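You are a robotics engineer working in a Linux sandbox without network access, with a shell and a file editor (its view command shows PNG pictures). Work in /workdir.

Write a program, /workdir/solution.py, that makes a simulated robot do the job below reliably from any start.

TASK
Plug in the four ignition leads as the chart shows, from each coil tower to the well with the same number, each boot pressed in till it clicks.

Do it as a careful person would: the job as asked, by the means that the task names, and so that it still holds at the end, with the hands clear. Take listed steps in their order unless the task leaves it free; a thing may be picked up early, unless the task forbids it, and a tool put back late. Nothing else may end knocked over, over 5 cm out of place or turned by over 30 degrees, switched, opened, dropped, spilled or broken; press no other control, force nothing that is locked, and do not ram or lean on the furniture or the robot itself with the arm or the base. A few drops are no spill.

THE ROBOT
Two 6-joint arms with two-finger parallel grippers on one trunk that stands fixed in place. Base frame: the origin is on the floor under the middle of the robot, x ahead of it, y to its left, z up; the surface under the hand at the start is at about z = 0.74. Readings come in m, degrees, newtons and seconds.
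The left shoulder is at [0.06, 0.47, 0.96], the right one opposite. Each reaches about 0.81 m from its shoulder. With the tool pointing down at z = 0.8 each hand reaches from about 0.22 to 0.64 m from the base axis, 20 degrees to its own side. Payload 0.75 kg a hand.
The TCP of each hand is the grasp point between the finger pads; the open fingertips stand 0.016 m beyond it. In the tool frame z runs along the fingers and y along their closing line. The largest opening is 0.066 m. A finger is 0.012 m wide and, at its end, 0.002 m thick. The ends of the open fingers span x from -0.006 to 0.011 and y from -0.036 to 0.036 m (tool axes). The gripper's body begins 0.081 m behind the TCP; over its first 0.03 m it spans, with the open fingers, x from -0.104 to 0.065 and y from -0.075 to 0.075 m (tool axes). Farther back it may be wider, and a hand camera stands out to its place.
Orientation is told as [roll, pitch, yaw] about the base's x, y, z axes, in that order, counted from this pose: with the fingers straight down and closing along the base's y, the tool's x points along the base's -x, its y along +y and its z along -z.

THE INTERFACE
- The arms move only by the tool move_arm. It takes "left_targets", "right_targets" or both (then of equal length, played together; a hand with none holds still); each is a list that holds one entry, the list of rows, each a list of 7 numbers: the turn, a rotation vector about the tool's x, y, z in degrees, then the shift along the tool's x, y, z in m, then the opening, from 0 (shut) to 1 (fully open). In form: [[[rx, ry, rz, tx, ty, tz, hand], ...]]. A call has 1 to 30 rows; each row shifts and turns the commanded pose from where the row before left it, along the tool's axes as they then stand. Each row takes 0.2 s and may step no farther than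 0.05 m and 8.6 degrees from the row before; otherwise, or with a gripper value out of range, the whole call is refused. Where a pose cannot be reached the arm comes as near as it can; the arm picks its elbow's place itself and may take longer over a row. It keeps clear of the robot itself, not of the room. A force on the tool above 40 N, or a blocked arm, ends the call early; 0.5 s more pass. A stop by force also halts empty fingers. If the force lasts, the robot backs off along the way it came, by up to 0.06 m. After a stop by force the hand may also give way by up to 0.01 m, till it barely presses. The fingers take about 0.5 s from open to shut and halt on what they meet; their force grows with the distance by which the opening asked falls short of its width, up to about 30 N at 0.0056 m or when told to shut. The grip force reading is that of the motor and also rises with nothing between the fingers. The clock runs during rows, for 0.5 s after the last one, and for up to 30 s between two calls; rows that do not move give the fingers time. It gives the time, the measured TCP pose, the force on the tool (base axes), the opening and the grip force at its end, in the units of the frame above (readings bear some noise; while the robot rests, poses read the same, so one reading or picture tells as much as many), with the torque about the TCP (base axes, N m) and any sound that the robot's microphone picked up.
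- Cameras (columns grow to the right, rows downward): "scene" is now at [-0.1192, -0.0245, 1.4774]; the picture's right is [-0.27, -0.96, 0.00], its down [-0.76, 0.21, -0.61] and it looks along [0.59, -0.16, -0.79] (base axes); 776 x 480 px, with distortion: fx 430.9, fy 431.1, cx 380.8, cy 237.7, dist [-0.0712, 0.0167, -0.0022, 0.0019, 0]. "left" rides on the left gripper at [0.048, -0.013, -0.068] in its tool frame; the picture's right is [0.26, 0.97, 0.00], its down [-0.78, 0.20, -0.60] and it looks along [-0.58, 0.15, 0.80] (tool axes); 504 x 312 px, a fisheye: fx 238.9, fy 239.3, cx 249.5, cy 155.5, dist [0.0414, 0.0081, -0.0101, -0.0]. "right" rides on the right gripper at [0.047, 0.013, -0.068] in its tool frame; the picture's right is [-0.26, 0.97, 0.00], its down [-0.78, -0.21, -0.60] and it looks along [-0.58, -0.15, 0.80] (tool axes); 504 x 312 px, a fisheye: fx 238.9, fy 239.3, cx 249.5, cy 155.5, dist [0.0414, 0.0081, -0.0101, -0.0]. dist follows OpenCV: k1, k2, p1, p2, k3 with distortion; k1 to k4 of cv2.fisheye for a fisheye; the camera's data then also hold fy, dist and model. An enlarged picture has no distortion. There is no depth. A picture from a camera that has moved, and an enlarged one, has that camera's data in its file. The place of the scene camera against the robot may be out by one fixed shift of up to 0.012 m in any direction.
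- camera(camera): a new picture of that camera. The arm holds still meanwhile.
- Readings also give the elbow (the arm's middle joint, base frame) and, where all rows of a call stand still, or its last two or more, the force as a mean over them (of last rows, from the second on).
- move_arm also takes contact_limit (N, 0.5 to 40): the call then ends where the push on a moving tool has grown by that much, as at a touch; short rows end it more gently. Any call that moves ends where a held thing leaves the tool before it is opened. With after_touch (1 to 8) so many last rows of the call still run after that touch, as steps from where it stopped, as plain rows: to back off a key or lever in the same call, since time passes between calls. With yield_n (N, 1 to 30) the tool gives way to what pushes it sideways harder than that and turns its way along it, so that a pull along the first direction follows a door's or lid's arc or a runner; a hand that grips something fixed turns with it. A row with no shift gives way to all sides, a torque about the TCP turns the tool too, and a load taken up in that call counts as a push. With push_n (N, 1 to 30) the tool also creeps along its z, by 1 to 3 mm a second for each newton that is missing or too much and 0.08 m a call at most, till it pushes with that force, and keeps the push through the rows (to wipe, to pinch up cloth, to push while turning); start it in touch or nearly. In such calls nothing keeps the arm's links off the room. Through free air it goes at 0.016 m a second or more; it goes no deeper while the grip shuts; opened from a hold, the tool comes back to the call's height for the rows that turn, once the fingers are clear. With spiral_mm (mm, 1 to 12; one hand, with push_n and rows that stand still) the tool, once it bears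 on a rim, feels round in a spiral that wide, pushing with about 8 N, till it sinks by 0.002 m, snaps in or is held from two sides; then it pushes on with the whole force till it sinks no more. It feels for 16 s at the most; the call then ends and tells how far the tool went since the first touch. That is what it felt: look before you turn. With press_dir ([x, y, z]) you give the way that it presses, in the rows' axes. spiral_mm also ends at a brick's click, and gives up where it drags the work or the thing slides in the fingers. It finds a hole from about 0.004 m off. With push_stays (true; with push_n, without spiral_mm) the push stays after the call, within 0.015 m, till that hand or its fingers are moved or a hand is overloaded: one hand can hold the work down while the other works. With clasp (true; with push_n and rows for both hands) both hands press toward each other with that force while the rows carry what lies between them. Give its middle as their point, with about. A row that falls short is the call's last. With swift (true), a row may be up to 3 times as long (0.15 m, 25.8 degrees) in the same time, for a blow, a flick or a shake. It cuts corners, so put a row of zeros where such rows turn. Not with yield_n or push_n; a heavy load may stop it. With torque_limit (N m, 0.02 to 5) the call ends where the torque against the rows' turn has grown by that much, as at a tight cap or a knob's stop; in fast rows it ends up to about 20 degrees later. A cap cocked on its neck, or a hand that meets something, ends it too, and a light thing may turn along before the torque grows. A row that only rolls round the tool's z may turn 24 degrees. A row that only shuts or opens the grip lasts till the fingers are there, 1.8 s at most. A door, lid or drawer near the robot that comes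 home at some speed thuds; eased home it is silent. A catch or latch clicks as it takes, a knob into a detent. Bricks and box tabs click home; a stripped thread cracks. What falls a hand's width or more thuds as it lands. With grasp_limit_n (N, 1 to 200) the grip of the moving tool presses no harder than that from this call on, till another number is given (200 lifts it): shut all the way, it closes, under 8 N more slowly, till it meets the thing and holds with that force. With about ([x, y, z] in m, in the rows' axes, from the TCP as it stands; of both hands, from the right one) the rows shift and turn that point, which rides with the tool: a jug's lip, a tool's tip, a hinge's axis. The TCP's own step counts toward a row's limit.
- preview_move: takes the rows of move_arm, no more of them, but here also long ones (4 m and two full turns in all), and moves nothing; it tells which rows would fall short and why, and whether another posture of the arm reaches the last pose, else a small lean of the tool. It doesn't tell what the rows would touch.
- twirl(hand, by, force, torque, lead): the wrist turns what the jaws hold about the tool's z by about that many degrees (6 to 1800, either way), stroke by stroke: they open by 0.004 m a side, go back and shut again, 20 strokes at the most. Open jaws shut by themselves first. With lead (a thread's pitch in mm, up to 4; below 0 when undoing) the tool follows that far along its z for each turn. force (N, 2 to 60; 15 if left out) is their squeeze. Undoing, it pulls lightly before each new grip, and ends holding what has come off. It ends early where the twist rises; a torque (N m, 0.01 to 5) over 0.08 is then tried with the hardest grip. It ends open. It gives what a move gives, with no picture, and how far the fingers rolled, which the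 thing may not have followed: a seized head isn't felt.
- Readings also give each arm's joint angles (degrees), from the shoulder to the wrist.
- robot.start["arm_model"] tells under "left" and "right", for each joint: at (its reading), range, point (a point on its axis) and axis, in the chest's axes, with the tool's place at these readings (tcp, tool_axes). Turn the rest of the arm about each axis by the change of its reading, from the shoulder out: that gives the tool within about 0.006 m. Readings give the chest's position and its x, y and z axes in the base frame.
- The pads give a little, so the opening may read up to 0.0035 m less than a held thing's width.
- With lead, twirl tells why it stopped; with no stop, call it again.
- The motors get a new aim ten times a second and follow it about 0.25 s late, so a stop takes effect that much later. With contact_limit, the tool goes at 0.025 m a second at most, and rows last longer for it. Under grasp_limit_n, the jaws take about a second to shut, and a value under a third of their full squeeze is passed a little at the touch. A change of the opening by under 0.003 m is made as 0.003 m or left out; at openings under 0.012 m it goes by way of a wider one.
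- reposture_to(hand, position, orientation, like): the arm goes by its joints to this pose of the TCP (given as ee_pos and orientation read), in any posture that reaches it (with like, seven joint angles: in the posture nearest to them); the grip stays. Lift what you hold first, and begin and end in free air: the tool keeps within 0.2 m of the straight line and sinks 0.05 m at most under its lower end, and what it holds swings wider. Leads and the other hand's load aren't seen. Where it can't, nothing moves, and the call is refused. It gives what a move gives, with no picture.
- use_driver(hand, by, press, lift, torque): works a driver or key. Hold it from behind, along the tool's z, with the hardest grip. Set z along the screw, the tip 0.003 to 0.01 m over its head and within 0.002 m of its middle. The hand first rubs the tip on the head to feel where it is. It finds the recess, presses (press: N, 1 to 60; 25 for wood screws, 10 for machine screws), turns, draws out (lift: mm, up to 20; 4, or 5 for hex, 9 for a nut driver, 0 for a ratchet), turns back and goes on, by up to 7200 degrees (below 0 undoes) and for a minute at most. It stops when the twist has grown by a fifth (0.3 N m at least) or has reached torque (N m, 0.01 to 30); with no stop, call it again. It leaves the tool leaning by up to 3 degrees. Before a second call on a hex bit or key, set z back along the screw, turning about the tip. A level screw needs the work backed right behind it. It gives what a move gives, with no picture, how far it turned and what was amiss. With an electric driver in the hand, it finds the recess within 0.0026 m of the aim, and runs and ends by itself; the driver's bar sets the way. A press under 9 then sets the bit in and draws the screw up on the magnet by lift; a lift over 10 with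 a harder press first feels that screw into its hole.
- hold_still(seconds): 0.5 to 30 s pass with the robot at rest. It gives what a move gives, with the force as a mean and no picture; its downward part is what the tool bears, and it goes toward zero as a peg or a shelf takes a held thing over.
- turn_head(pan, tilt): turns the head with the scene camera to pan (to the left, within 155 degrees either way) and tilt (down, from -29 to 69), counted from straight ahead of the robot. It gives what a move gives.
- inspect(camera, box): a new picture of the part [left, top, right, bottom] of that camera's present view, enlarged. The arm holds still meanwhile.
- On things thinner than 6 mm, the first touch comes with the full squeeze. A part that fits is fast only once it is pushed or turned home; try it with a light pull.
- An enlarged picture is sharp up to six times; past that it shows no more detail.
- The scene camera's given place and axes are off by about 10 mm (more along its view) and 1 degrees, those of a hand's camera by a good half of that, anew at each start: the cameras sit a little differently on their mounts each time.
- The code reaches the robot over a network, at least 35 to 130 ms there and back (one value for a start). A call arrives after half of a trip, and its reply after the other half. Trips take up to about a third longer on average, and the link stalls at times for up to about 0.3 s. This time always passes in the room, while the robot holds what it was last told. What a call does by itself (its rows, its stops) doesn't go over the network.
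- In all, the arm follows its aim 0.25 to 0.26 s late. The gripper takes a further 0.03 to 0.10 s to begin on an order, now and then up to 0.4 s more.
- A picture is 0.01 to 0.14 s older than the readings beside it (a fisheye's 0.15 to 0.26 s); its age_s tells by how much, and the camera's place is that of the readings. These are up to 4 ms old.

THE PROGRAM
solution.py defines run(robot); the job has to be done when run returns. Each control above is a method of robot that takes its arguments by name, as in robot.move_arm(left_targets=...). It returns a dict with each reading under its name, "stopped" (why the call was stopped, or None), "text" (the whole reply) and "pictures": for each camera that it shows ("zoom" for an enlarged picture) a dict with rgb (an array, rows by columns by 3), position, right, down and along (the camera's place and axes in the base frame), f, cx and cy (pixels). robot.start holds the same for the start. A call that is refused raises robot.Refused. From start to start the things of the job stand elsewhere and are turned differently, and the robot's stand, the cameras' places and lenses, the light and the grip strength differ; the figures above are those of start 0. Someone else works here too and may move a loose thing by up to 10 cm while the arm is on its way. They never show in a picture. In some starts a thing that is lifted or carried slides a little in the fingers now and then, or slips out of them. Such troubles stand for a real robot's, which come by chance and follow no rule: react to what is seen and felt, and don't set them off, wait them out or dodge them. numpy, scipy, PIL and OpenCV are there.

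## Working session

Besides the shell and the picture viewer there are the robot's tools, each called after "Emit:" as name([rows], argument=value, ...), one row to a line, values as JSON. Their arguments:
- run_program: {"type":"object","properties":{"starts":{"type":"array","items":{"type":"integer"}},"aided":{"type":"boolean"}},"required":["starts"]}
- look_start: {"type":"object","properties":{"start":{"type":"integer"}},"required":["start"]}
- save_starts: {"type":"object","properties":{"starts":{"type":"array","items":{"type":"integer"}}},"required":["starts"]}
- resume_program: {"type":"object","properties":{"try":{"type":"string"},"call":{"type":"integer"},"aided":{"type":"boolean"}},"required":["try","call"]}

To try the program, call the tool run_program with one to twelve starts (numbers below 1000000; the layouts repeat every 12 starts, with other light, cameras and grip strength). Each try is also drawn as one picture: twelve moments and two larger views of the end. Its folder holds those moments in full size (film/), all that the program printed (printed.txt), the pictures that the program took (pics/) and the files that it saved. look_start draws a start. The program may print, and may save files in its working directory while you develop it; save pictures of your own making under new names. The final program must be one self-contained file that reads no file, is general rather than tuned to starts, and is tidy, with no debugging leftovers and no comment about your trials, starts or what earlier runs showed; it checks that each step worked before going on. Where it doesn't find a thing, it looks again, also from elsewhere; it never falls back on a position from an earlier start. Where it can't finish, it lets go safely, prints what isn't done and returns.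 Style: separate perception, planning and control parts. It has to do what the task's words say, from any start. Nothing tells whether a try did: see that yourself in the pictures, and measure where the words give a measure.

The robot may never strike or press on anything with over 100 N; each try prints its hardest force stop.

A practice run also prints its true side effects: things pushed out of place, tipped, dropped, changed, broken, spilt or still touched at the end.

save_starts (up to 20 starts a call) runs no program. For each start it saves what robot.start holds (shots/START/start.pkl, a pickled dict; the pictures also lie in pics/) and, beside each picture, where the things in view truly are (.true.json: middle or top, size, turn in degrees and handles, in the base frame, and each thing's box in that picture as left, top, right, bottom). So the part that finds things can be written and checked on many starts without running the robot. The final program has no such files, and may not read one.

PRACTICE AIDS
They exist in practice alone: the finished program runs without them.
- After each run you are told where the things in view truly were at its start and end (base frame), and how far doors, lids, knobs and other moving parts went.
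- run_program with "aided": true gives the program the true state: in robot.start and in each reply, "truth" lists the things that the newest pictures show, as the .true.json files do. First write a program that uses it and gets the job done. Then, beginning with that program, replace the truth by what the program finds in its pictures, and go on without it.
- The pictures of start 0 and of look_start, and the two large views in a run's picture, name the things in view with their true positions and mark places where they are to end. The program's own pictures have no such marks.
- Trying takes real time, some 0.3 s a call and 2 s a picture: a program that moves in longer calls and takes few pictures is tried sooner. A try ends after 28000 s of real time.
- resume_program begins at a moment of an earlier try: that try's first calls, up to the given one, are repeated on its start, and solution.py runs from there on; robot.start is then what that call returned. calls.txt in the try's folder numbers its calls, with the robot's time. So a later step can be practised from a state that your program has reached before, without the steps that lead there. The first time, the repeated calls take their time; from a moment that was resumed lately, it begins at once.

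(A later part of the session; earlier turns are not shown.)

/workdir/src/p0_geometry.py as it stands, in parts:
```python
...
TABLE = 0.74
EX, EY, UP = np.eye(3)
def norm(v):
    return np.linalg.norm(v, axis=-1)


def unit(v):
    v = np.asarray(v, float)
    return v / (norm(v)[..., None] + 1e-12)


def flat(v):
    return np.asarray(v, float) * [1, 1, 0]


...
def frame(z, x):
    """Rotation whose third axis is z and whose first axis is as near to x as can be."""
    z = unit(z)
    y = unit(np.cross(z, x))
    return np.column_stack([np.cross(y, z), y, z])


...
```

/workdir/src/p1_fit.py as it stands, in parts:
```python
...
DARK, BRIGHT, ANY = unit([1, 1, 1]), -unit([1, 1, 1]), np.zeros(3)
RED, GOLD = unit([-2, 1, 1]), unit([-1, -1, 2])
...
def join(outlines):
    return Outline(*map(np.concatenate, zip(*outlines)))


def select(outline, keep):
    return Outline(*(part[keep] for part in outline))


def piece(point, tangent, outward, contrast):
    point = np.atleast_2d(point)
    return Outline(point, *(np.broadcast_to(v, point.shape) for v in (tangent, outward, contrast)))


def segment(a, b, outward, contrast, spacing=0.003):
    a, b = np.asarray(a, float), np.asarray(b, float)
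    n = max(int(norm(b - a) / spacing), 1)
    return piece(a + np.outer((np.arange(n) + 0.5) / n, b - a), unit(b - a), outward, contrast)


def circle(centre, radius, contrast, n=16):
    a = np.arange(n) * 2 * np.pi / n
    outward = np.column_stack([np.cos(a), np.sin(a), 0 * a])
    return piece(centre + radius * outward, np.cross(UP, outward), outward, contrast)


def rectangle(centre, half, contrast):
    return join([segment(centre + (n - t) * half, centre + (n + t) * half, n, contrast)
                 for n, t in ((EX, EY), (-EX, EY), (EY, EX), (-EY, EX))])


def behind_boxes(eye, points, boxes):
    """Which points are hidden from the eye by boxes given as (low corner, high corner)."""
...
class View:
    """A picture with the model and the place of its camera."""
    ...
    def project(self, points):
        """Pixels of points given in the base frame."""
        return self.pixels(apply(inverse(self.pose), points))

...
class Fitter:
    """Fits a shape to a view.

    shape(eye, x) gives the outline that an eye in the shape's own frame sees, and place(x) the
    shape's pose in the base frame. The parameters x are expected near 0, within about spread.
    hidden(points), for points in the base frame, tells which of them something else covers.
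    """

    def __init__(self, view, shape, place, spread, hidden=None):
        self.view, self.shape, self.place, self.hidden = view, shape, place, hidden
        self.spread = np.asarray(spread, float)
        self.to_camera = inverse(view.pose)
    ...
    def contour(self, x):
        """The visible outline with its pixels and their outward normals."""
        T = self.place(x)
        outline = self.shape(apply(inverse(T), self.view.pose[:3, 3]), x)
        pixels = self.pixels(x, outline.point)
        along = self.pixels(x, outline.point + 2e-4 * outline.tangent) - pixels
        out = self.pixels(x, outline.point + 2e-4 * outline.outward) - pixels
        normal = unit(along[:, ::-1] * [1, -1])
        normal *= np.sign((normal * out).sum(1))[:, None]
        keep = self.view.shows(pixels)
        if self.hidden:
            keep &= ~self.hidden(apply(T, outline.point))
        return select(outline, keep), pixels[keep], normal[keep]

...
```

View /workdir/tmp/a.png

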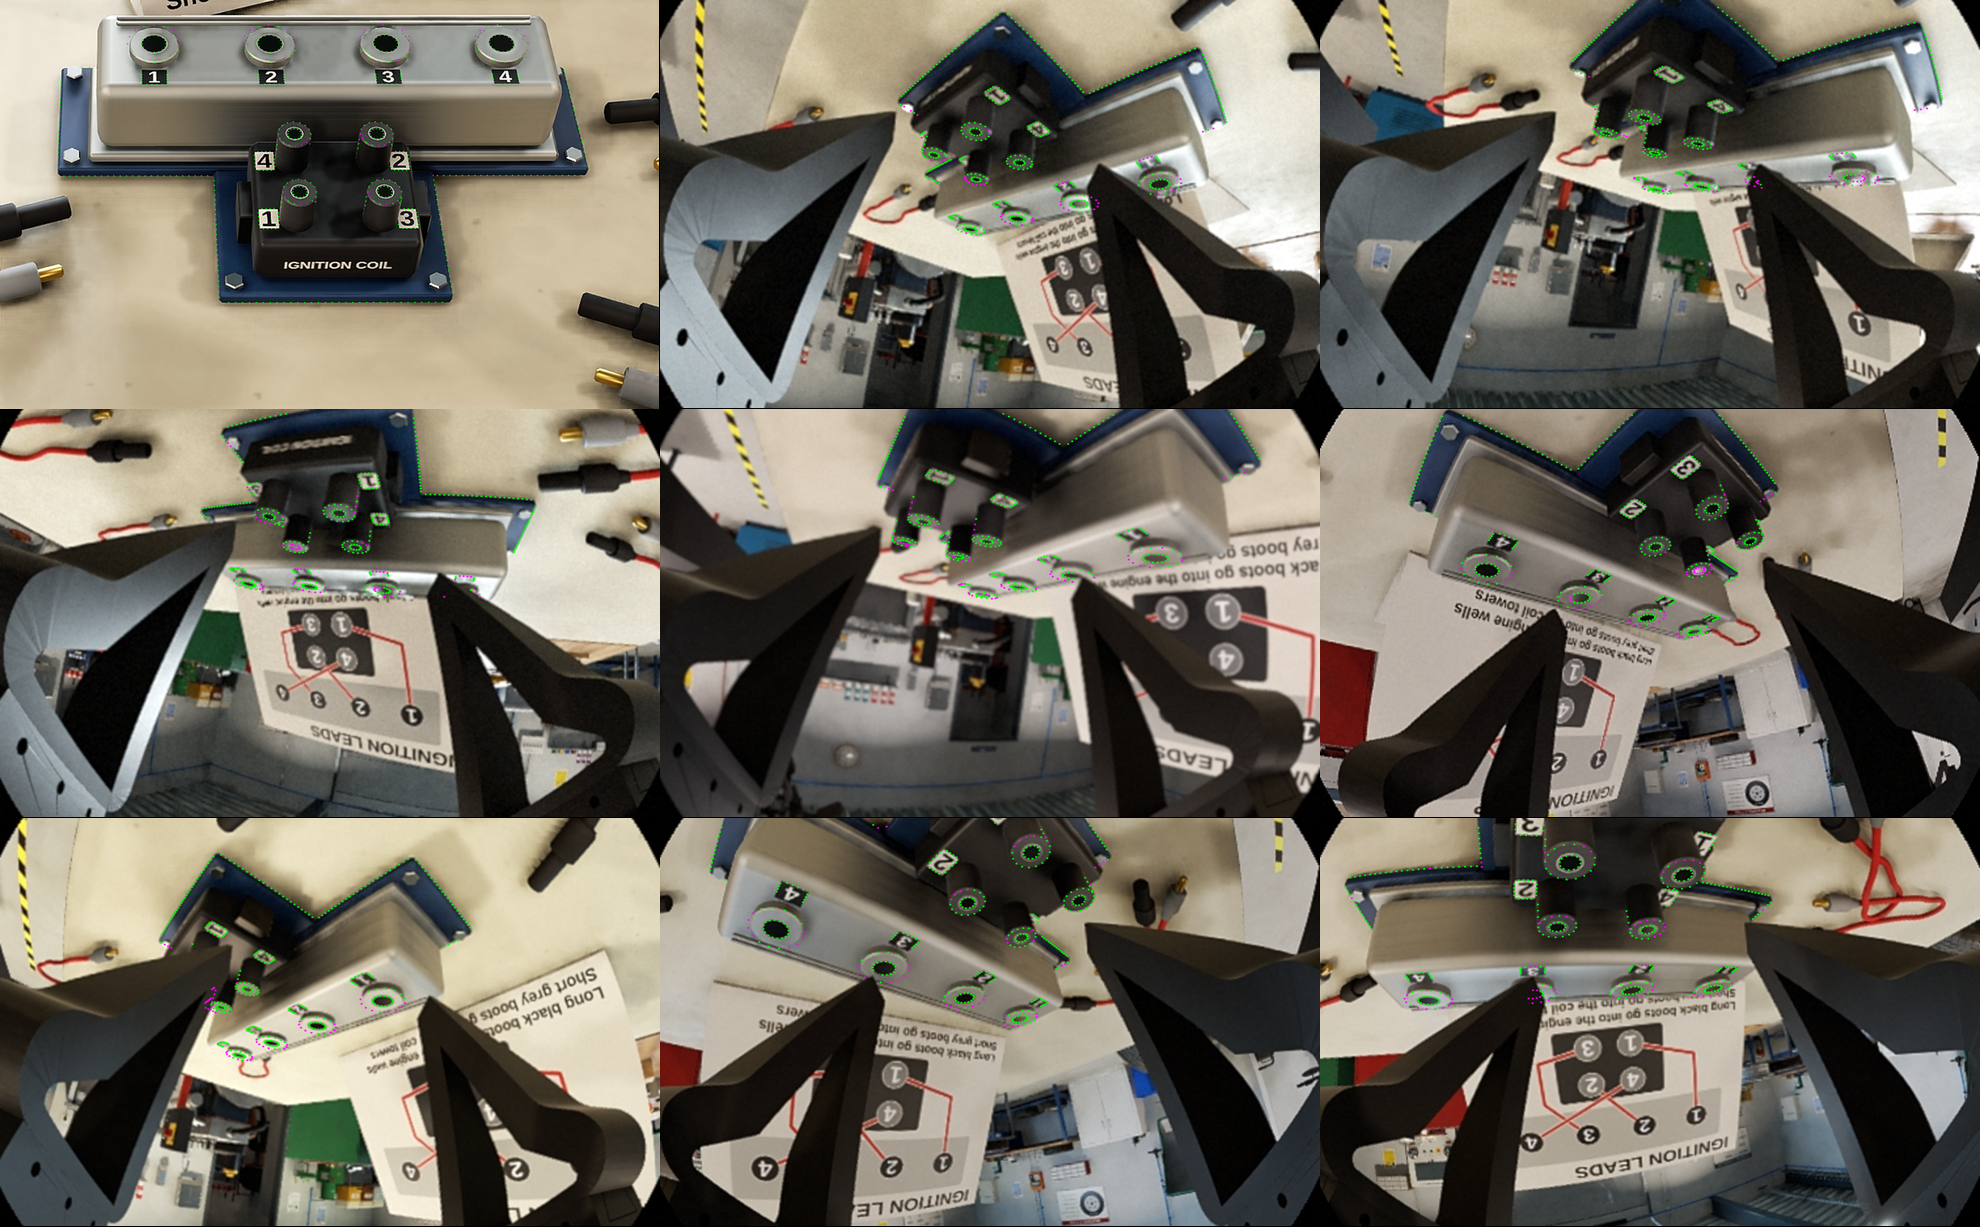

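```bash
cd /workdir/src
sed -i 's/outline = self.shape(apply(inverse(T), self.view.pose\[:3, 3\]), x)/outline = self.shape(apply(np.linalg.inv(T), self.view.pose[:3, 3]))/; s/    shape(eye, x) gives/    shape(eye) gives/' p1_fit.py
cat > p2_models.py <<'E'
# ======================================================================================
# Perception: the shapes of the engine, the fingers and the boots
# ======================================================================================

# The engine's frame lies on the table under the middle of the wells, x away from the robot.
WELLS = [np.array([0, y, 0.0726]) for y in (0.105, 0.035, -0.035, -0.105)]
TOWERS = [np.array([x, y, 0.0646]) for x in (-0.0663, -0.1103) for y in (0.024, -0.024)]
WELL_LABELS = [np.array([-0.0235, w[1], 0.0668]) for w in WELLS]
TOWER_LABELS = [np.array([t[0], 0.0399 * np.sign(t[1]), 0.0409]) for t in TOWERS]
PLATE = np.array([(x, y, 0) for x, y in [(0.047, 0.1648), (-0.0428, 0.1648), (-0.0428, 0.0676), (-0.14, 0.0676),
                                         (-0.14, -0.0676), (-0.0428, -0.0676), (-0.0428, -0.1648), (0.047, -0.1648)]])
ENGINE_BOXES = (
    [(np.array(low), np.array(high)) for low, high in [
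        ((-0.031, -0.139, 0), (0.035, 0.139, 0.065)), ((-0.042, -0.146, 0), (0.046, 0.146, 0.009)),
        ((-0.123, -0.049, 0), (-0.053, 0.049, 0.040)), ((-0.102, -0.057, 0), (-0.074, 0.057, 0.032))]]
    + [(t - [0.009, 0.009, 0.03], t + [0.009, 0.009, -0.001]) for t in TOWERS]
    + [(w - [0.012, 0.012, 0.01], w + [0.012, 0.012, -0.001]) for w in WELLS])


def engine_outline(eye):
    parts = []
    for a, b in zip(PLATE, np.roll(PLATE, -1, 0)):
        outward = np.cross(unit(b - a), UP)
        lift = UP * (0 if (eye - a) @ outward > 0 else 0.0046)
        parts.append(segment(a + lift, b + lift, outward, DARK, 0.004))
    for well, label in zip(WELLS, WELL_LABELS):
        frame_of_label = rectangle(label, np.array([0.005, 0.0074, 0]), DARK)
        parts += [circle(well, 0.0072, DARK, 20), select(frame_of_label, frame_of_label.outward[:, 0] < 0.5)]
    for tower, label in zip(TOWERS, TOWER_LABELS):
        side = unit(np.cross(UP, eye - tower))
        parts += [circle(tower, 0.004, DARK, 12), circle(tower, 0.0094, ANY),
                  rectangle(label, np.array([0.0074, 0.0058, 0]), BRIGHT)]
        parts += [segment(tower + s * 0.0097 - UP * 0.002, tower + s * 0.0097 - UP * 0.015, s, DARK)
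                  for s in (side, -side)]
    outline = join(parts)
    return select(outline, ~behind_boxes(eye, outline.point, ENGINE_BOXES))


def finger_outline(width):
    """The ends of both fingers as the hand's camera sees them, in the tool's frame."""
    parts = []
    for s in (1, -1):
        front, outer, back, inner = (np.array([x, s * (width / 2 + y), z]) for x, y, z in (
            (0.010, 0, 0.016), (0.0138, 0.0078, -0.004), (-0.0005, 0, 0.016), (-0.0076, 0, -0.02)))
        parts += [segment(front, outer, s * EY, DARK, 0.0018), segment(front, back, UP, DARK, 0.0013),
                  segment(back, inner, -s * EY, DARK)]
    return join(parts)


def behind_fingers(eye, points, width):
    """Which points the fingers hide from the hand's camera, all in the tool's frame."""
    ray = points - eye
    crossing = eye + ray * ((0.010 - eye[0]) / np.minimum(ray[:, :1], -1e-6))
    beside = np.abs(crossing[:, 1]) - width / 2
    return (beside > -0.002) & (crossing[:, 2] < np.clip(0.019 - 1.1 * beside, -0.025, 0.019))


class BootKind:
    """A boot as a body of revolution; its frame lies in the tip, z toward the cable.

    The profile's rows are the distance from the tip and the radius, in mm, and the contrast of
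    the face that ends there. grip is where the fingers take it, seat how deep it goes in.
    """

    def __init__(self, name, profile, grip, seat):
        self.name, self.grip, self.seat = name, grip, seat
        self.along, self.radii = np.array([row[:2] for row in profile]).T / 1000
        self.contrasts = [row[2] for row in profile[1:]]
        self.length, self.radius = self.along[-2], self.radii.max()

    def outline(self, eye):
        toward = unit(flat(eye))
        side = np.cross(UP, toward)
        normals = unit(np.column_stack([np.diff(self.along), -np.diff(self.radii)]))
        # Each face is seen from its middle line round to this angle on either side.
        limits = np.arccos(np.clip(
            (self.radii[:-1] * normals[:, 0] - normals[:, 1] * (eye[2] - self.along[:-1]))
            / np.maximum(normals[:, 0] * norm(flat(eye)), 1e-9), -1, 1))

        def radial(a):
            return np.multiply.outer(np.cos(a), toward) + np.multiply.outer(np.sin(a), side)

        def arc(i, first, last, normal, contrast):
            n = int(abs(last - first) * self.radii[i] / 0.001 + 0.5)
            out = radial(first + (last - first) * (np.arange(n) + 0.5) / max(n, 1))
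            return piece(out * self.radii[i] + UP * self.along[i], np.cross(UP, out),
                         out * normal[0] + UP * normal[1], contrast)

        parts = []
        for (i, limit), s in itertools.product(enumerate(limits), (1, -1)):
            if 0 < limit < np.pi:
                out = radial(s * limit)
                a, b = (out * self.radii[k] + UP * self.along[k] for k in (i, i + 1))
                parts.append(segment(a, b, out * normals[i, 0] + UP * normals[i, 1], self.contrasts[i], 0.002))
            if i == 0:
                continue
            (r0, z0), (r1, z1) = normals[i - 1], normals[i]
            if r0 * z1 - z0 * r1 > 0:
                parts.append(arc(i, s * limits[i - 1], s * limit, normals[i - 1] + normals[i], self.contrasts[i]))
            elif self.contrasts[i - 1] is not self.contrasts[i]:
                thin, outward = (i, -1) if r1 > r0 else (i - 1, 1)
                parts.append(arc(i, 0, s * min(limits[i - 1], limit), (0, outward), self.contrasts[thin]))
        outline = join(parts)
        ray = outline.point[:, None] + unit(eye - outline.point)[:, None] * np.arange(0.002, 0.04, 0.002)[:, None]
        solid = np.interp(ray[..., 2], self.along, self.radii, left=0, right=0)
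        return select(outline, ~(norm(ray[..., :2]) < solid - 0.0003).any(1))


BLACK = BootKind("black", [(0, 0, None), (0, 5.5, DARK), (1.5, 7, DARK), (32, 7, DARK), (32, 9.5, DARK),
                           (33, 10.5, DARK), (56, 10.5, DARK), (60, 8, DARK), (60, 5.7, DARK), (70, 4.5, DARK),
                           (70, 3.5, DARK), (76, 3.5, RED)], grip=0.046, seat=0.032)
GREY = BootKind("grey", [(0, 0, None), (0, 2.8, GOLD), (1.2, 4, GOLD), (15, 4, GOLD), (15, 8, ANY),
                         (16, 9, ANY), (38.5, 9, ANY), (43, 6.5, ANY), (43, 5.5, ANY), (53, 4.5, ANY),
                         (53, 3.5, ANY), (59, 3.5, RED)], grip=0.031, seat=0.015)


E
cat > ../dev/c1.py <<'E'
def run(robot):
    import pickle
    log=[]
    def shot(cam,box=None,tag=''):
        r=robot.camera(camera=cam) if box is None else robot.inspect(camera=cam,box=[int(b) for b in box])
        log.append(dict(n=len(log),cam=cam,tag=tag,pic=r['pictures'][cam if box is None else 'zoom'],truth=r.get('truth'),last={k:v for k,v in last.items() if k not in('pictures','text')})); return View(log[-1]['pic'])
    last=dict(robot.start)
    for h,s in(('left',1),('right',-1)): last.update(robot.reposture_to(hand=h,position=[0.28,s*0.38,1.10],orientation=[0,0,0]))
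    last.update(robot.turn_head(pan=0,tilt=50))
    v=shot('scene',tag='full')
    for tag,(x0,x1,y0,y1) in (('mid',(.36,.66,-.3,.3)),('L',(.28,.72,-.04,.56)),('R',(.28,.72,-.56,.04))):
        px=v.project([[x,y,TABLE] for x in(x0,x1) for y in(y0,y1)]); shot('scene',np.r_[np.maximum(px.min(0),0),np.minimum(px.max(0),v.size-1)],tag)
    shot('left',tag='park'); shot('right',tag='park')
    pickle.dump(log,open('log.pkl','wb'))
E
cat p0_geometry.py p1_fit.py p2_models.py ../dev/c1.py > ../solution.py
```

```text
(no output)
```

Emit:
run_program(starts=[12,13,14,15,16,17,18,19,20,21,22,23], aided=true)

```text
start 12: the program ran to its end; ended at 5 s after 9 calls; force stops 0; side effects: none; picture: runs/014_start12/film.png
truly, at the start (base frame, m): ignition lead middle [0.588, 0.286, 0.745]; long plug boot middle [0.568, 0.162, 0.75], turned -21.0 degrees; short coil boot middle [0.529, 0.184, 0.749], turned -11.0 degrees; ignition lead middle [0.419, 0.201, 0.745]; long plug boot middle [0.478, 0.09, 0.75], turned 16.0 degrees; short coil boot middle [0.433, 0.084, 0.749], turned 26.0 degrees; ignition lead middle [0.338, -0.379, 0.745]; long plug boot middle [0.403, -0.272, 0.75], turned -22.0 degrees; short coil boot middle [0.359, -0.264, 0.749], turned -20.0 degrees; ignition lead middle [0.56, -0.444, 0.745]; long plug boot middle [0.568, -0.319, 0.75], turned 5.0 degrees; short coil boot middle [0.526, -0.332, 0.749], turned 14.0 degrees; ignition chart middle [0.804, -0.159, 0.873], turned -71.0 degrees
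truly, at the end (base frame, m): ignition lead middle [0.588, 0.286, 0.745]; long plug boot middle [0.568, 0.162, 0.75], turned -21.0 degrees; short coil boot middle [0.529, 0.184, 0.749], turned -11.0 degrees; ignition lead middle [0.419, 0.201, 0.745]; long plug boot middle [0.478, 0.09, 0.75], turned 16.0 degrees; short coil boot middle [0.433, 0.084, 0.749], turned 26.0 degrees; ignition lead middle [0.338, -0.379, 0.745]; long plug boot middle [0.403, -0.272, 0.75], turned -22.0 degrees; short coil boot middle [0.359, -0.264, 0.749], turned -20.0 degrees; ignition lead middle [0.56, -0.444, 0.745]; long plug boot middle [0.568, -0.319, 0.75], turned 5.0 degrees; short coil boot middle [0.526, -0.332, 0.749], turned 14.0 degrees

start 13: the program ran to its end; ended at 5 s after 9 calls; force stops 0; side effects: none; picture: runs/014_start13/film.png
truly, at the start (base frame, m): ignition lead middle [0.579, 0.314, 0.745]; long plug boot middle [0.581, 0.188, 0.75], turned -11.0 degrees; short coil boot middle [0.539, 0.203, 0.749], turned -1.0 degrees; ignition lead middle [0.454, 0.27, 0.745]; long plug boot middle [0.439, 0.145, 0.75], turned -18.0 degrees; short coil boot middle [0.4, 0.166, 0.749], turned -9.0 degrees; ignition lead middle [0.386, -0.367, 0.745]; long plug boot middle [0.434, -0.251, 0.75], turned -13.0 degrees; short coil boot middle [0.389, -0.25, 0.749], turned -4.0 degrees; ignition lead middle [0.524, -0.449, 0.745]; long plug boot middle [0.563, -0.33, 0.75], turned -9.0 degrees; short coil boot middle [0.518, -0.332, 0.749], turned 0.0 degrees; ignition chart middle [0.748, -0.008, 0.873], turned -98.0 degrees
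truly, at the end (base frame, m): ignition lead middle [0.579, 0.314, 0.745]; long plug boot middle [0.581, 0.188, 0.75], turned -11.0 degrees; short coil boot middle [0.539, 0.203, 0.749], turned -1.0 degrees; ignition lead middle [0.454, 0.27, 0.745]; long plug boot middle [0.439, 0.145, 0.75], turned -18.0 degrees; short coil boot middle [0.4, 0.166, 0.749], turned -9.0 degrees; ignition lead middle [0.386, -0.367, 0.745]; long plug boot middle [0.434, -0.251, 0.75], turned -13.0 degrees; short coil boot middle [0.389, -0.25, 0.749], turned -4.0 degrees; ignition lead middle [0.524, -0.449, 0.745]; long plug boot middle [0.563, -0.33, 0.75], turned -9.0 degrees; short coil boot middle [0.518, -0.332, 0.749], turned 0.0 degrees

start 14: the program ran to its end; ended at 5 s after 9 calls; force stops 0; side effects: none; picture: runs/014_start14/film.png
truly, at the start (base frame, m): ignition lead middle [0.586, 0.287, 0.745]; long plug boot middle [0.628, 0.168, 0.75], turned 8.0 degrees; short coil boot middle [0.583, 0.169, 0.749], turned 17.0 degrees; ignition lead middle [0.449, 0.186, 0.745]; long plug boot middle [0.435, 0.061, 0.75], turned -18.0 degrees; short coil boot middle [0.395, 0.082, 0.749], turned -9.0 degrees; ignition lead middle [0.415, -0.38, 0.745]; long plug boot middle [0.446, -0.258, 0.75], turned -6.0 degrees; short coil boot middle [0.402, -0.263, 0.749], turned 4.0 degrees; ignition lead middle [0.603, -0.488, 0.745]; long plug boot middle [0.606, -0.362, 0.75], turned 7.0 degrees; short coil boot middle [0.564, -0.377, 0.749], turned 17.0 degrees
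truly, at the end (base frame, m): ignition lead middle [0.586, 0.287, 0.745]; long plug boot middle [0.628, 0.168, 0.75], turned 8.0 degrees; short coil boot middle [0.583, 0.169, 0.749], turned 17.0 degrees; ignition lead middle [0.449, 0.186, 0.745]; long plug boot middle [0.435, 0.061, 0.75], turned -18.0 degrees; short coil boot middle [0.395, 0.082, 0.749], turned -9.0 degrees; ignition lead middle [0.415, -0.38, 0.745]; long plug boot middle [0.446, -0.258, 0.75], turned -6.0 degrees; short coil boot middle [0.402, -0.263, 0.749], turned 4.0 degrees; ignition lead middle [0.603, -0.488, 0.745]; long plug boot middle [0.606, -0.362, 0.75], turned 7.0 degrees; short coil boot middle [0.564, -0.377, 0.749], turned 17.0 degrees

start 15: the program ran to its end; ended at 4 s after 9 calls; force stops 0; side effects: none; picture: runs/014_start15/film.png
truly, at the start (base frame, m): ignition lead middle [0.591, 0.379, 0.745]; long plug boot middle [0.571, 0.255, 0.75], turned -21.0 degrees; short coil boot middle [0.532, 0.277, 0.749], turned -11.0 degrees; ignition lead middle [0.421, 0.29, 0.745]; long plug boot middle [0.395, 0.167, 0.75], turned -24.0 degrees; short coil boot middle [0.357, 0.191, 0.749], turned -14.0 degrees; ignition lead middle [0.448, -0.3, 0.745]; long plug boot middle [0.433, -0.173, 0.75], turned 27.0 degrees; short coil boot middle [0.398, -0.201, 0.749], turned 54.0 degrees; ignition lead middle [0.509, -0.371, 0.745]; long plug boot middle [0.529, -0.246, 0.75], turned -1.0 degrees; short coil boot middle [0.485, -0.255, 0.749], turned 169.0 degrees
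truly, at the end (base frame, m): ignition lead middle [0.591, 0.379, 0.745]; long plug boot middle [0.571, 0.255, 0.75], turned -21.0 degrees; short coil boot middle [0.532, 0.277, 0.749], turned -11.0 degrees; ignition lead middle [0.421, 0.29, 0.745]; long plug boot middle [0.395, 0.167, 0.75], turned -24.0 degrees; short coil boot middle [0.357, 0.191, 0.749], turned -14.0 degrees; ignition lead middle [0.448, -0.3, 0.745]; long plug boot middle [0.433, -0.173, 0.75], turned 27.0 degrees; short coil boot middle [0.398, -0.201, 0.749], turned 54.0 degrees; ignition lead middle [0.509, -0.371, 0.745]; long plug boot middle [0.529, -0.246, 0.75], turned -1.0 degrees; short coil boot middle [0.485, -0.255, 0.749], turned 169.0 degrees

start 16: the program ran to its end; ended at 5 s after 9 calls; force stops 0; side effects: none; picture: runs/014_start16/film.png
truly, at the start (base frame, m): ignition lead middle [0.529, 0.307, 0.745]; long plug boot middle [0.582, 0.193, 0.75], turned 13.0 degrees; short coil boot middle [0.537, 0.19, 0.749], turned 23.0 degrees; ignition lead middle [0.45, 0.212, 0.745]; long plug boot middle [0.418, 0.09, 0.75], turned -26.0 degrees; short coil boot middle [0.382, 0.116, 0.749], turned -17.0 degrees; ignition lead middle [0.379, -0.267, 0.745]; long plug boot middle [0.393, -0.142, 0.75], turned 3.0 degrees; short coil boot middle [0.35, -0.153, 0.749], turned 12.0 degrees; ignition lead middle [0.525, -0.444, 0.745]; long plug boot middle [0.594, -0.339, 0.75], turned -24.0 degrees; short coil boot middle [0.55, -0.33, 0.749], turned -15.0 degrees; ignition chart middle [0.752, 0.0, 0.873], turned -84.0 degrees
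truly, at the end (base frame, m): ignition lead middle [0.529, 0.307, 0.745]; long plug boot middle [0.582, 0.193, 0.75], turned 13.0 degrees; short coil boot middle [0.537, 0.19, 0.749], turned 23.0 degrees; ignition lead middle [0.45, 0.212, 0.745]; long plug boot middle [0.418, 0.09, 0.75], turned -26.0 degrees; short coil boot middle [0.382, 0.116, 0.749], turned -17.0 degrees; ignition lead middle [0.379, -0.267, 0.745]; long plug boot middle [0.393, -0.142, 0.75], turned 3.0 degrees; short coil boot middle [0.35, -0.153, 0.749], turned 12.0 degrees; ignition lead middle [0.525, -0.444, 0.745]; long plug boot middle [0.594, -0.339, 0.75], turned -24.0 degrees; short coil boot middle [0.55, -0.33, 0.749], turned -15.0 degrees

start 17: the program ran to its end; ended at 5 s after 9 calls; force stops 0; side effects: none; picture: runs/014_start17/film.png
truly, at the start (base frame, m): ignition lead middle [0.428, 0.252, 0.748]; long plug boot middle [0.516, 0.156, 0.75], turned 31.0 degrees; short coil boot middle [0.449, 0.135, 0.749], turned 5.0 degrees; ignition lead middle [0.405, 0.15, 0.751]; long plug boot middle [0.372, 0.035, 0.753], turned -39.0 degrees; short coil boot middle [0.342, 0.054, 0.749], turned -32.0 degrees; ignition lead middle [0.277, -0.354, 0.744]; long plug boot middle [0.364, -0.262, 0.75], turned -33.0 degrees; short coil boot middle [0.322, -0.245, 0.749], turned -34.0 degrees; ignition lead middle [0.662, -0.443, 0.745]; long plug boot middle [0.619, -0.325, 0.75], turned 29.0 degrees; short coil boot middle [0.585, -0.355, 0.749], turned 38.0 degrees
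truly, at the end (base frame, m): ignition lead middle [0.428, 0.252, 0.748]; long plug boot middle [0.516, 0.156, 0.75], turned 31.0 degrees; short coil boot middle [0.449, 0.135, 0.749], turned 5.0 degrees; ignition lead middle [0.405, 0.15, 0.751]; long plug boot middle [0.372, 0.035, 0.753], turned -39.0 degrees; short coil boot middle [0.342, 0.054, 0.749], turned -32.0 degrees; ignition lead middle [0.277, -0.354, 0.744]; long plug boot middle [0.364, -0.262, 0.75], turned -33.0 degrees; short coil boot middle [0.322, -0.245, 0.749], turned -34.0 degrees; ignition lead middle [0.662, -0.443, 0.745]; long plug boot middle [0.619, -0.325, 0.75], turned 29.0 degrees; short coil boot middle [0.585, -0.355, 0.749], turned 38.0 degrees

start 18: the program ran to its end; ended at 5 s after 9 calls; force stops 0; side effects: none; picture: runs/014_start18/film.png
truly, at the start (base frame, m): ignition lead middle [0.549, 0.305, 0.745]; long plug boot middle [0.587, 0.185, 0.75], turned 6.0 degrees; short coil boot middle [0.543, 0.188, 0.749], turned 16.0 degrees; ignition lead middle [0.417, 0.215, 0.745]; long plug boot middle [0.427, 0.089, 0.75], turned -7.0 degrees; short coil boot middle [0.384, 0.102, 0.749], turned 3.0 degrees; ignition lead middle [0.317, -0.33, 0.745]; long plug boot middle [0.36, -0.211, 0.75], turned -11.0 degrees; short coil boot middle [0.315, -0.212, 0.749], turned -2.0 degrees; ignition lead middle [0.549, -0.439, 0.745]; long plug boot middle [0.501, -0.322, 0.75], turned 31.0 degrees; short coil boot middle [0.469, -0.353, 0.749], turned 40.0 degrees
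truly, at the end (base frame, m): ignition lead middle [0.549, 0.305, 0.745]; long plug boot middle [0.587, 0.185, 0.75], turned 6.0 degrees; short coil boot middle [0.543, 0.188, 0.749], turned 16.0 degrees; ignition lead middle [0.417, 0.215, 0.745]; long plug boot middle [0.427, 0.089, 0.75], turned -7.0 degrees; short coil boot middle [0.384, 0.102, 0.749], turned 3.0 degrees; ignition lead middle [0.317, -0.33, 0.745]; long plug boot middle [0.36, -0.211, 0.75], turned -11.0 degrees; short coil boot middle [0.315, -0.212, 0.749], turned -2.0 degrees; ignition lead middle [0.549, -0.439, 0.745]; long plug boot middle [0.501, -0.322, 0.75], turned 31.0 degrees; short coil boot middle [0.469, -0.353, 0.749], turned 40.0 degrees

start 19: the program ran to its end; ended at 5 s after 9 calls; force stops 0; side effects: none; picture: runs/014_start19/film.png
truly, at the start (base frame, m): ignition lead middle [0.537, 0.345, 0.745]; long plug boot middle [0.516, 0.221, 0.75], turned -22.0 degrees; short coil boot middle [0.477, 0.244, 0.749], turned -12.0 degrees; ignition lead middle [0.358, 0.242, 0.745]; long plug boot middle [0.394, 0.121, 0.75], turned 5.0 degrees; short coil boot middle [0.349, 0.124, 0.749], turned 14.0 degrees; ignition lead middle [0.44, -0.313, 0.745]; long plug boot middle [0.421, -0.189, 0.75], turned 17.0 degrees; short coil boot middle [0.382, -0.211, 0.749], turned 27.0 degrees; ignition lead middle [0.583, -0.318, 0.745]; long plug boot middle [0.652, -0.212, 0.75], turned -24.0 degrees; short coil boot middle [0.608, -0.203, 0.749], turned -15.0 degrees; ignition chart middle [0.704, 0.108, 0.873], turned -87.0 degrees
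truly, at the end (base frame, m): ignition lead middle [0.537, 0.345, 0.745]; long plug boot middle [0.516, 0.221, 0.75], turned -22.0 degrees; short coil boot middle [0.477, 0.244, 0.749], turned -12.0 degrees; ignition lead middle [0.358, 0.242, 0.745]; long plug boot middle [0.394, 0.121, 0.75], turned 5.0 degrees; short coil boot middle [0.349, 0.124, 0.749], turned 14.0 degrees; ignition lead middle [0.44, -0.313, 0.745]; long plug boot middle [0.421, -0.189, 0.75], turned 17.0 degrees; short coil boot middle [0.382, -0.211, 0.749], turned 27.0 degrees; ignition lead middle [0.583, -0.318, 0.745]; long plug boot middle [0.652, -0.212, 0.75], turned -24.0 degrees; short coil boot middle [0.608, -0.203, 0.749], turned -15.0 degrees

start 20: the program ran to its end; ended at 5 s after 9 calls; force stops 0; side effects: none; picture: runs/014_start20/film.png
truly, at the start (base frame, m): ignition lead middle [0.533, 0.424, 0.745]; long plug boot middle [0.599, 0.317, 0.75], turned 20.0 degrees; short coil boot middle [0.555, 0.309, 0.749], turned 29.0 degrees; ignition lead middle [0.391, 0.333, 0.745]; long plug boot middle [0.438, 0.216, 0.75], turned 10.0 degrees; short coil boot middle [0.393, 0.215, 0.749], turned 20.0 degrees; ignition lead middle [0.413, -0.215, 0.745]; long plug boot middle [0.434, -0.091, 0.75], turned -1.0 degrees; short coil boot middle [0.39, -0.1, 0.749], turned 9.0 degrees; ignition lead middle [0.533, -0.354, 0.745]; long plug boot middle [0.559, -0.231, 0.75], turned -3.0 degrees; short coil boot middle [0.515, -0.238, 0.749], turned 6.0 degrees
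truly, at the end (base frame, m): ignition lead middle [0.533, 0.424, 0.745]; long plug boot middle [0.599, 0.317, 0.75], turned 20.0 degrees; short coil boot middle [0.555, 0.309, 0.749], turned 29.0 degrees; ignition lead middle [0.391, 0.333, 0.745]; long plug boot middle [0.438, 0.216, 0.75], turned 10.0 degrees; short coil boot middle [0.393, 0.215, 0.749], turned 20.0 degrees; ignition lead middle [0.413, -0.215, 0.745]; long plug boot middle [0.434, -0.091, 0.75], turned -1.0 degrees; short coil boot middle [0.39, -0.1, 0.749], turned 9.0 degrees; ignition lead middle [0.533, -0.354, 0.745]; long plug boot middle [0.559, -0.231, 0.75], turned -3.0 degrees; short coil boot middle [0.515, -0.238, 0.749], turned 6.0 degrees

start 21: the program ran to its end; ended at 5 s after 9 calls; force stops 0; side effects: none; picture: runs/014_start21/film.png
truly, at the start (base frame, m): ignition lead middle [0.511, 0.388, 0.745]; long plug boot middle [0.55, 0.268, 0.75], turned 6.0 degrees; short coil boot middle [0.505, 0.27, 0.749], turned 16.0 degrees; ignition lead middle [0.406, 0.285, 0.745]; long plug boot middle [0.387, 0.161, 0.75], turned -21.0 degrees; short coil boot middle [0.348, 0.183, 0.749], turned -11.0 degrees; ignition lead middle [0.351, -0.299, 0.745]; long plug boot middle [0.406, -0.185, 0.75], turned -17.0 degrees; short coil boot middle [0.362, -0.182, 0.749], turned -8.0 degrees; ignition lead middle [0.527, -0.385, 0.745]; long plug boot middle [0.508, -0.26, 0.75], turned 17.0 degrees; short coil boot middle [0.47, -0.283, 0.749], turned 27.0 degrees
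truly, at the end (base frame, m): ignition lead middle [0.511, 0.388, 0.745]; long plug boot middle [0.55, 0.268, 0.75], turned 6.0 degrees; short coil boot middle [0.505, 0.27, 0.749], turned 16.0 degrees; ignition lead middle [0.406, 0.285, 0.745]; long plug boot middle [0.387, 0.161, 0.75], turned -21.0 degrees; short coil boot middle [0.348, 0.183, 0.749], turned -11.0 degrees; ignition lead middle [0.351, -0.299, 0.745]; long plug boot middle [0.406, -0.185, 0.75], turned -17.0 degrees; short coil boot middle [0.362, -0.182, 0.749], turned -8.0 degrees; ignition lead middle [0.527, -0.385, 0.745]; long plug boot middle [0.508, -0.26, 0.75], turned 17.0 degrees; short coil boot middle [0.47, -0.283, 0.749], turned 27.0 degrees

start 22: the program ran to its end; ended at 5 s after 9 calls; force stops 0; side effects: none; picture: runs/014_start22/film.png
truly, at the start (base frame, m): ignition lead middle [0.617, 0.411, 0.745]; long plug boot middle [0.618, 0.286, 0.75], turned -11.0 degrees; short coil boot middle [0.576, 0.301, 0.749], turned -2.0 degrees; ignition lead middle [0.436, 0.317, 0.745]; long plug boot middle [0.458, 0.193, 0.75], turned -2.0 degrees; short coil boot middle [0.414, 0.202, 0.749], turned 8.0 degrees; ignition lead middle [0.432, -0.229, 0.745]; long plug boot middle [0.474, -0.11, 0.75], turned -10.0 degrees; short coil boot middle [0.429, -0.111, 0.749], turned -1.0 degrees; ignition lead middle [0.509, -0.341, 0.745]; long plug boot middle [0.561, -0.226, 0.75], turned -16.0 degrees; short coil boot middle [0.516, -0.224, 0.749], turned -6.0 degrees
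truly, at the end (base frame, m): ignition lead middle [0.617, 0.411, 0.745]; long plug boot middle [0.618, 0.286, 0.75], turned -11.0 degrees; short coil boot middle [0.576, 0.301, 0.749], turned -2.0 degrees; ignition lead middle [0.436, 0.317, 0.745]; long plug boot middle [0.458, 0.193, 0.75], turned -2.0 degrees; short coil boot middle [0.414, 0.202, 0.749], turned 8.0 degrees; ignition lead middle [0.432, -0.229, 0.745]; long plug boot middle [0.474, -0.11, 0.75], turned -10.0 degrees; short coil boot middle [0.429, -0.111, 0.749], turned -1.0 degrees; ignition lead middle [0.509, -0.341, 0.745]; long plug boot middle [0.561, -0.226, 0.75], turned -16.0 degrees; short coil boot middle [0.516, -0.224, 0.749], turned -6.0 degrees

start 23: the program ran to its end; ended at 5 s after 9 calls; force stops 0; side effects: none; picture: runs/014_start23/film.png
truly, at the start (base frame, m): ignition lead middle [0.582, 0.424, 0.745]; long plug boot middle [0.594, 0.298, 0.75], turned -6.0 degrees; short coil boot middle [0.551, 0.31, 0.749], turned 3.0 degrees; ignition lead middle [0.419, 0.322, 0.745]; long plug boot middle [0.457, 0.202, 0.75], turned 6.0 degrees; short coil boot middle [0.413, 0.204, 0.749], turned 16.0 degrees; ignition lead middle [0.402, -0.22, 0.745]; long plug boot middle [0.422, -0.096, 0.75], turned 0.0 degrees; short coil boot middle [0.378, -0.105, 0.749], turned 9.0 degrees; ignition lead middle [0.527, -0.312, 0.745]; long plug boot middle [0.561, -0.191, 0.75], turned -7.0 degrees; short coil boot middle [0.516, -0.195, 0.749], turned 2.0 degrees
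truly, at the end (base frame, m): ignition lead middle [0.582, 0.424, 0.745]; long plug boot middle [0.594, 0.298, 0.75], turned -6.0 degrees; short coil boot middle [0.551, 0.31, 0.749], turned 3.0 degrees; ignition lead middle [0.419, 0.322, 0.745]; long plug boot middle [0.457, 0.202, 0.75], turned 6.0 degrees; short coil boot middle [0.413, 0.204, 0.749], turned 16.0 degrees; ignition lead middle [0.402, -0.22, 0.745]; long plug boot middle [0.422, -0.096, 0.75], turned 0.0 degrees; short coil boot middle [0.378, -0.105, 0.749], turned 9.0 degrees; ignition lead middle [0.527, -0.312, 0.745]; long plug boot middle [0.561, -0.191, 0.75], turned -7.0 degrees; short coil boot middle [0.516, -0.195, 0.749], turned 2.0 degrees
```

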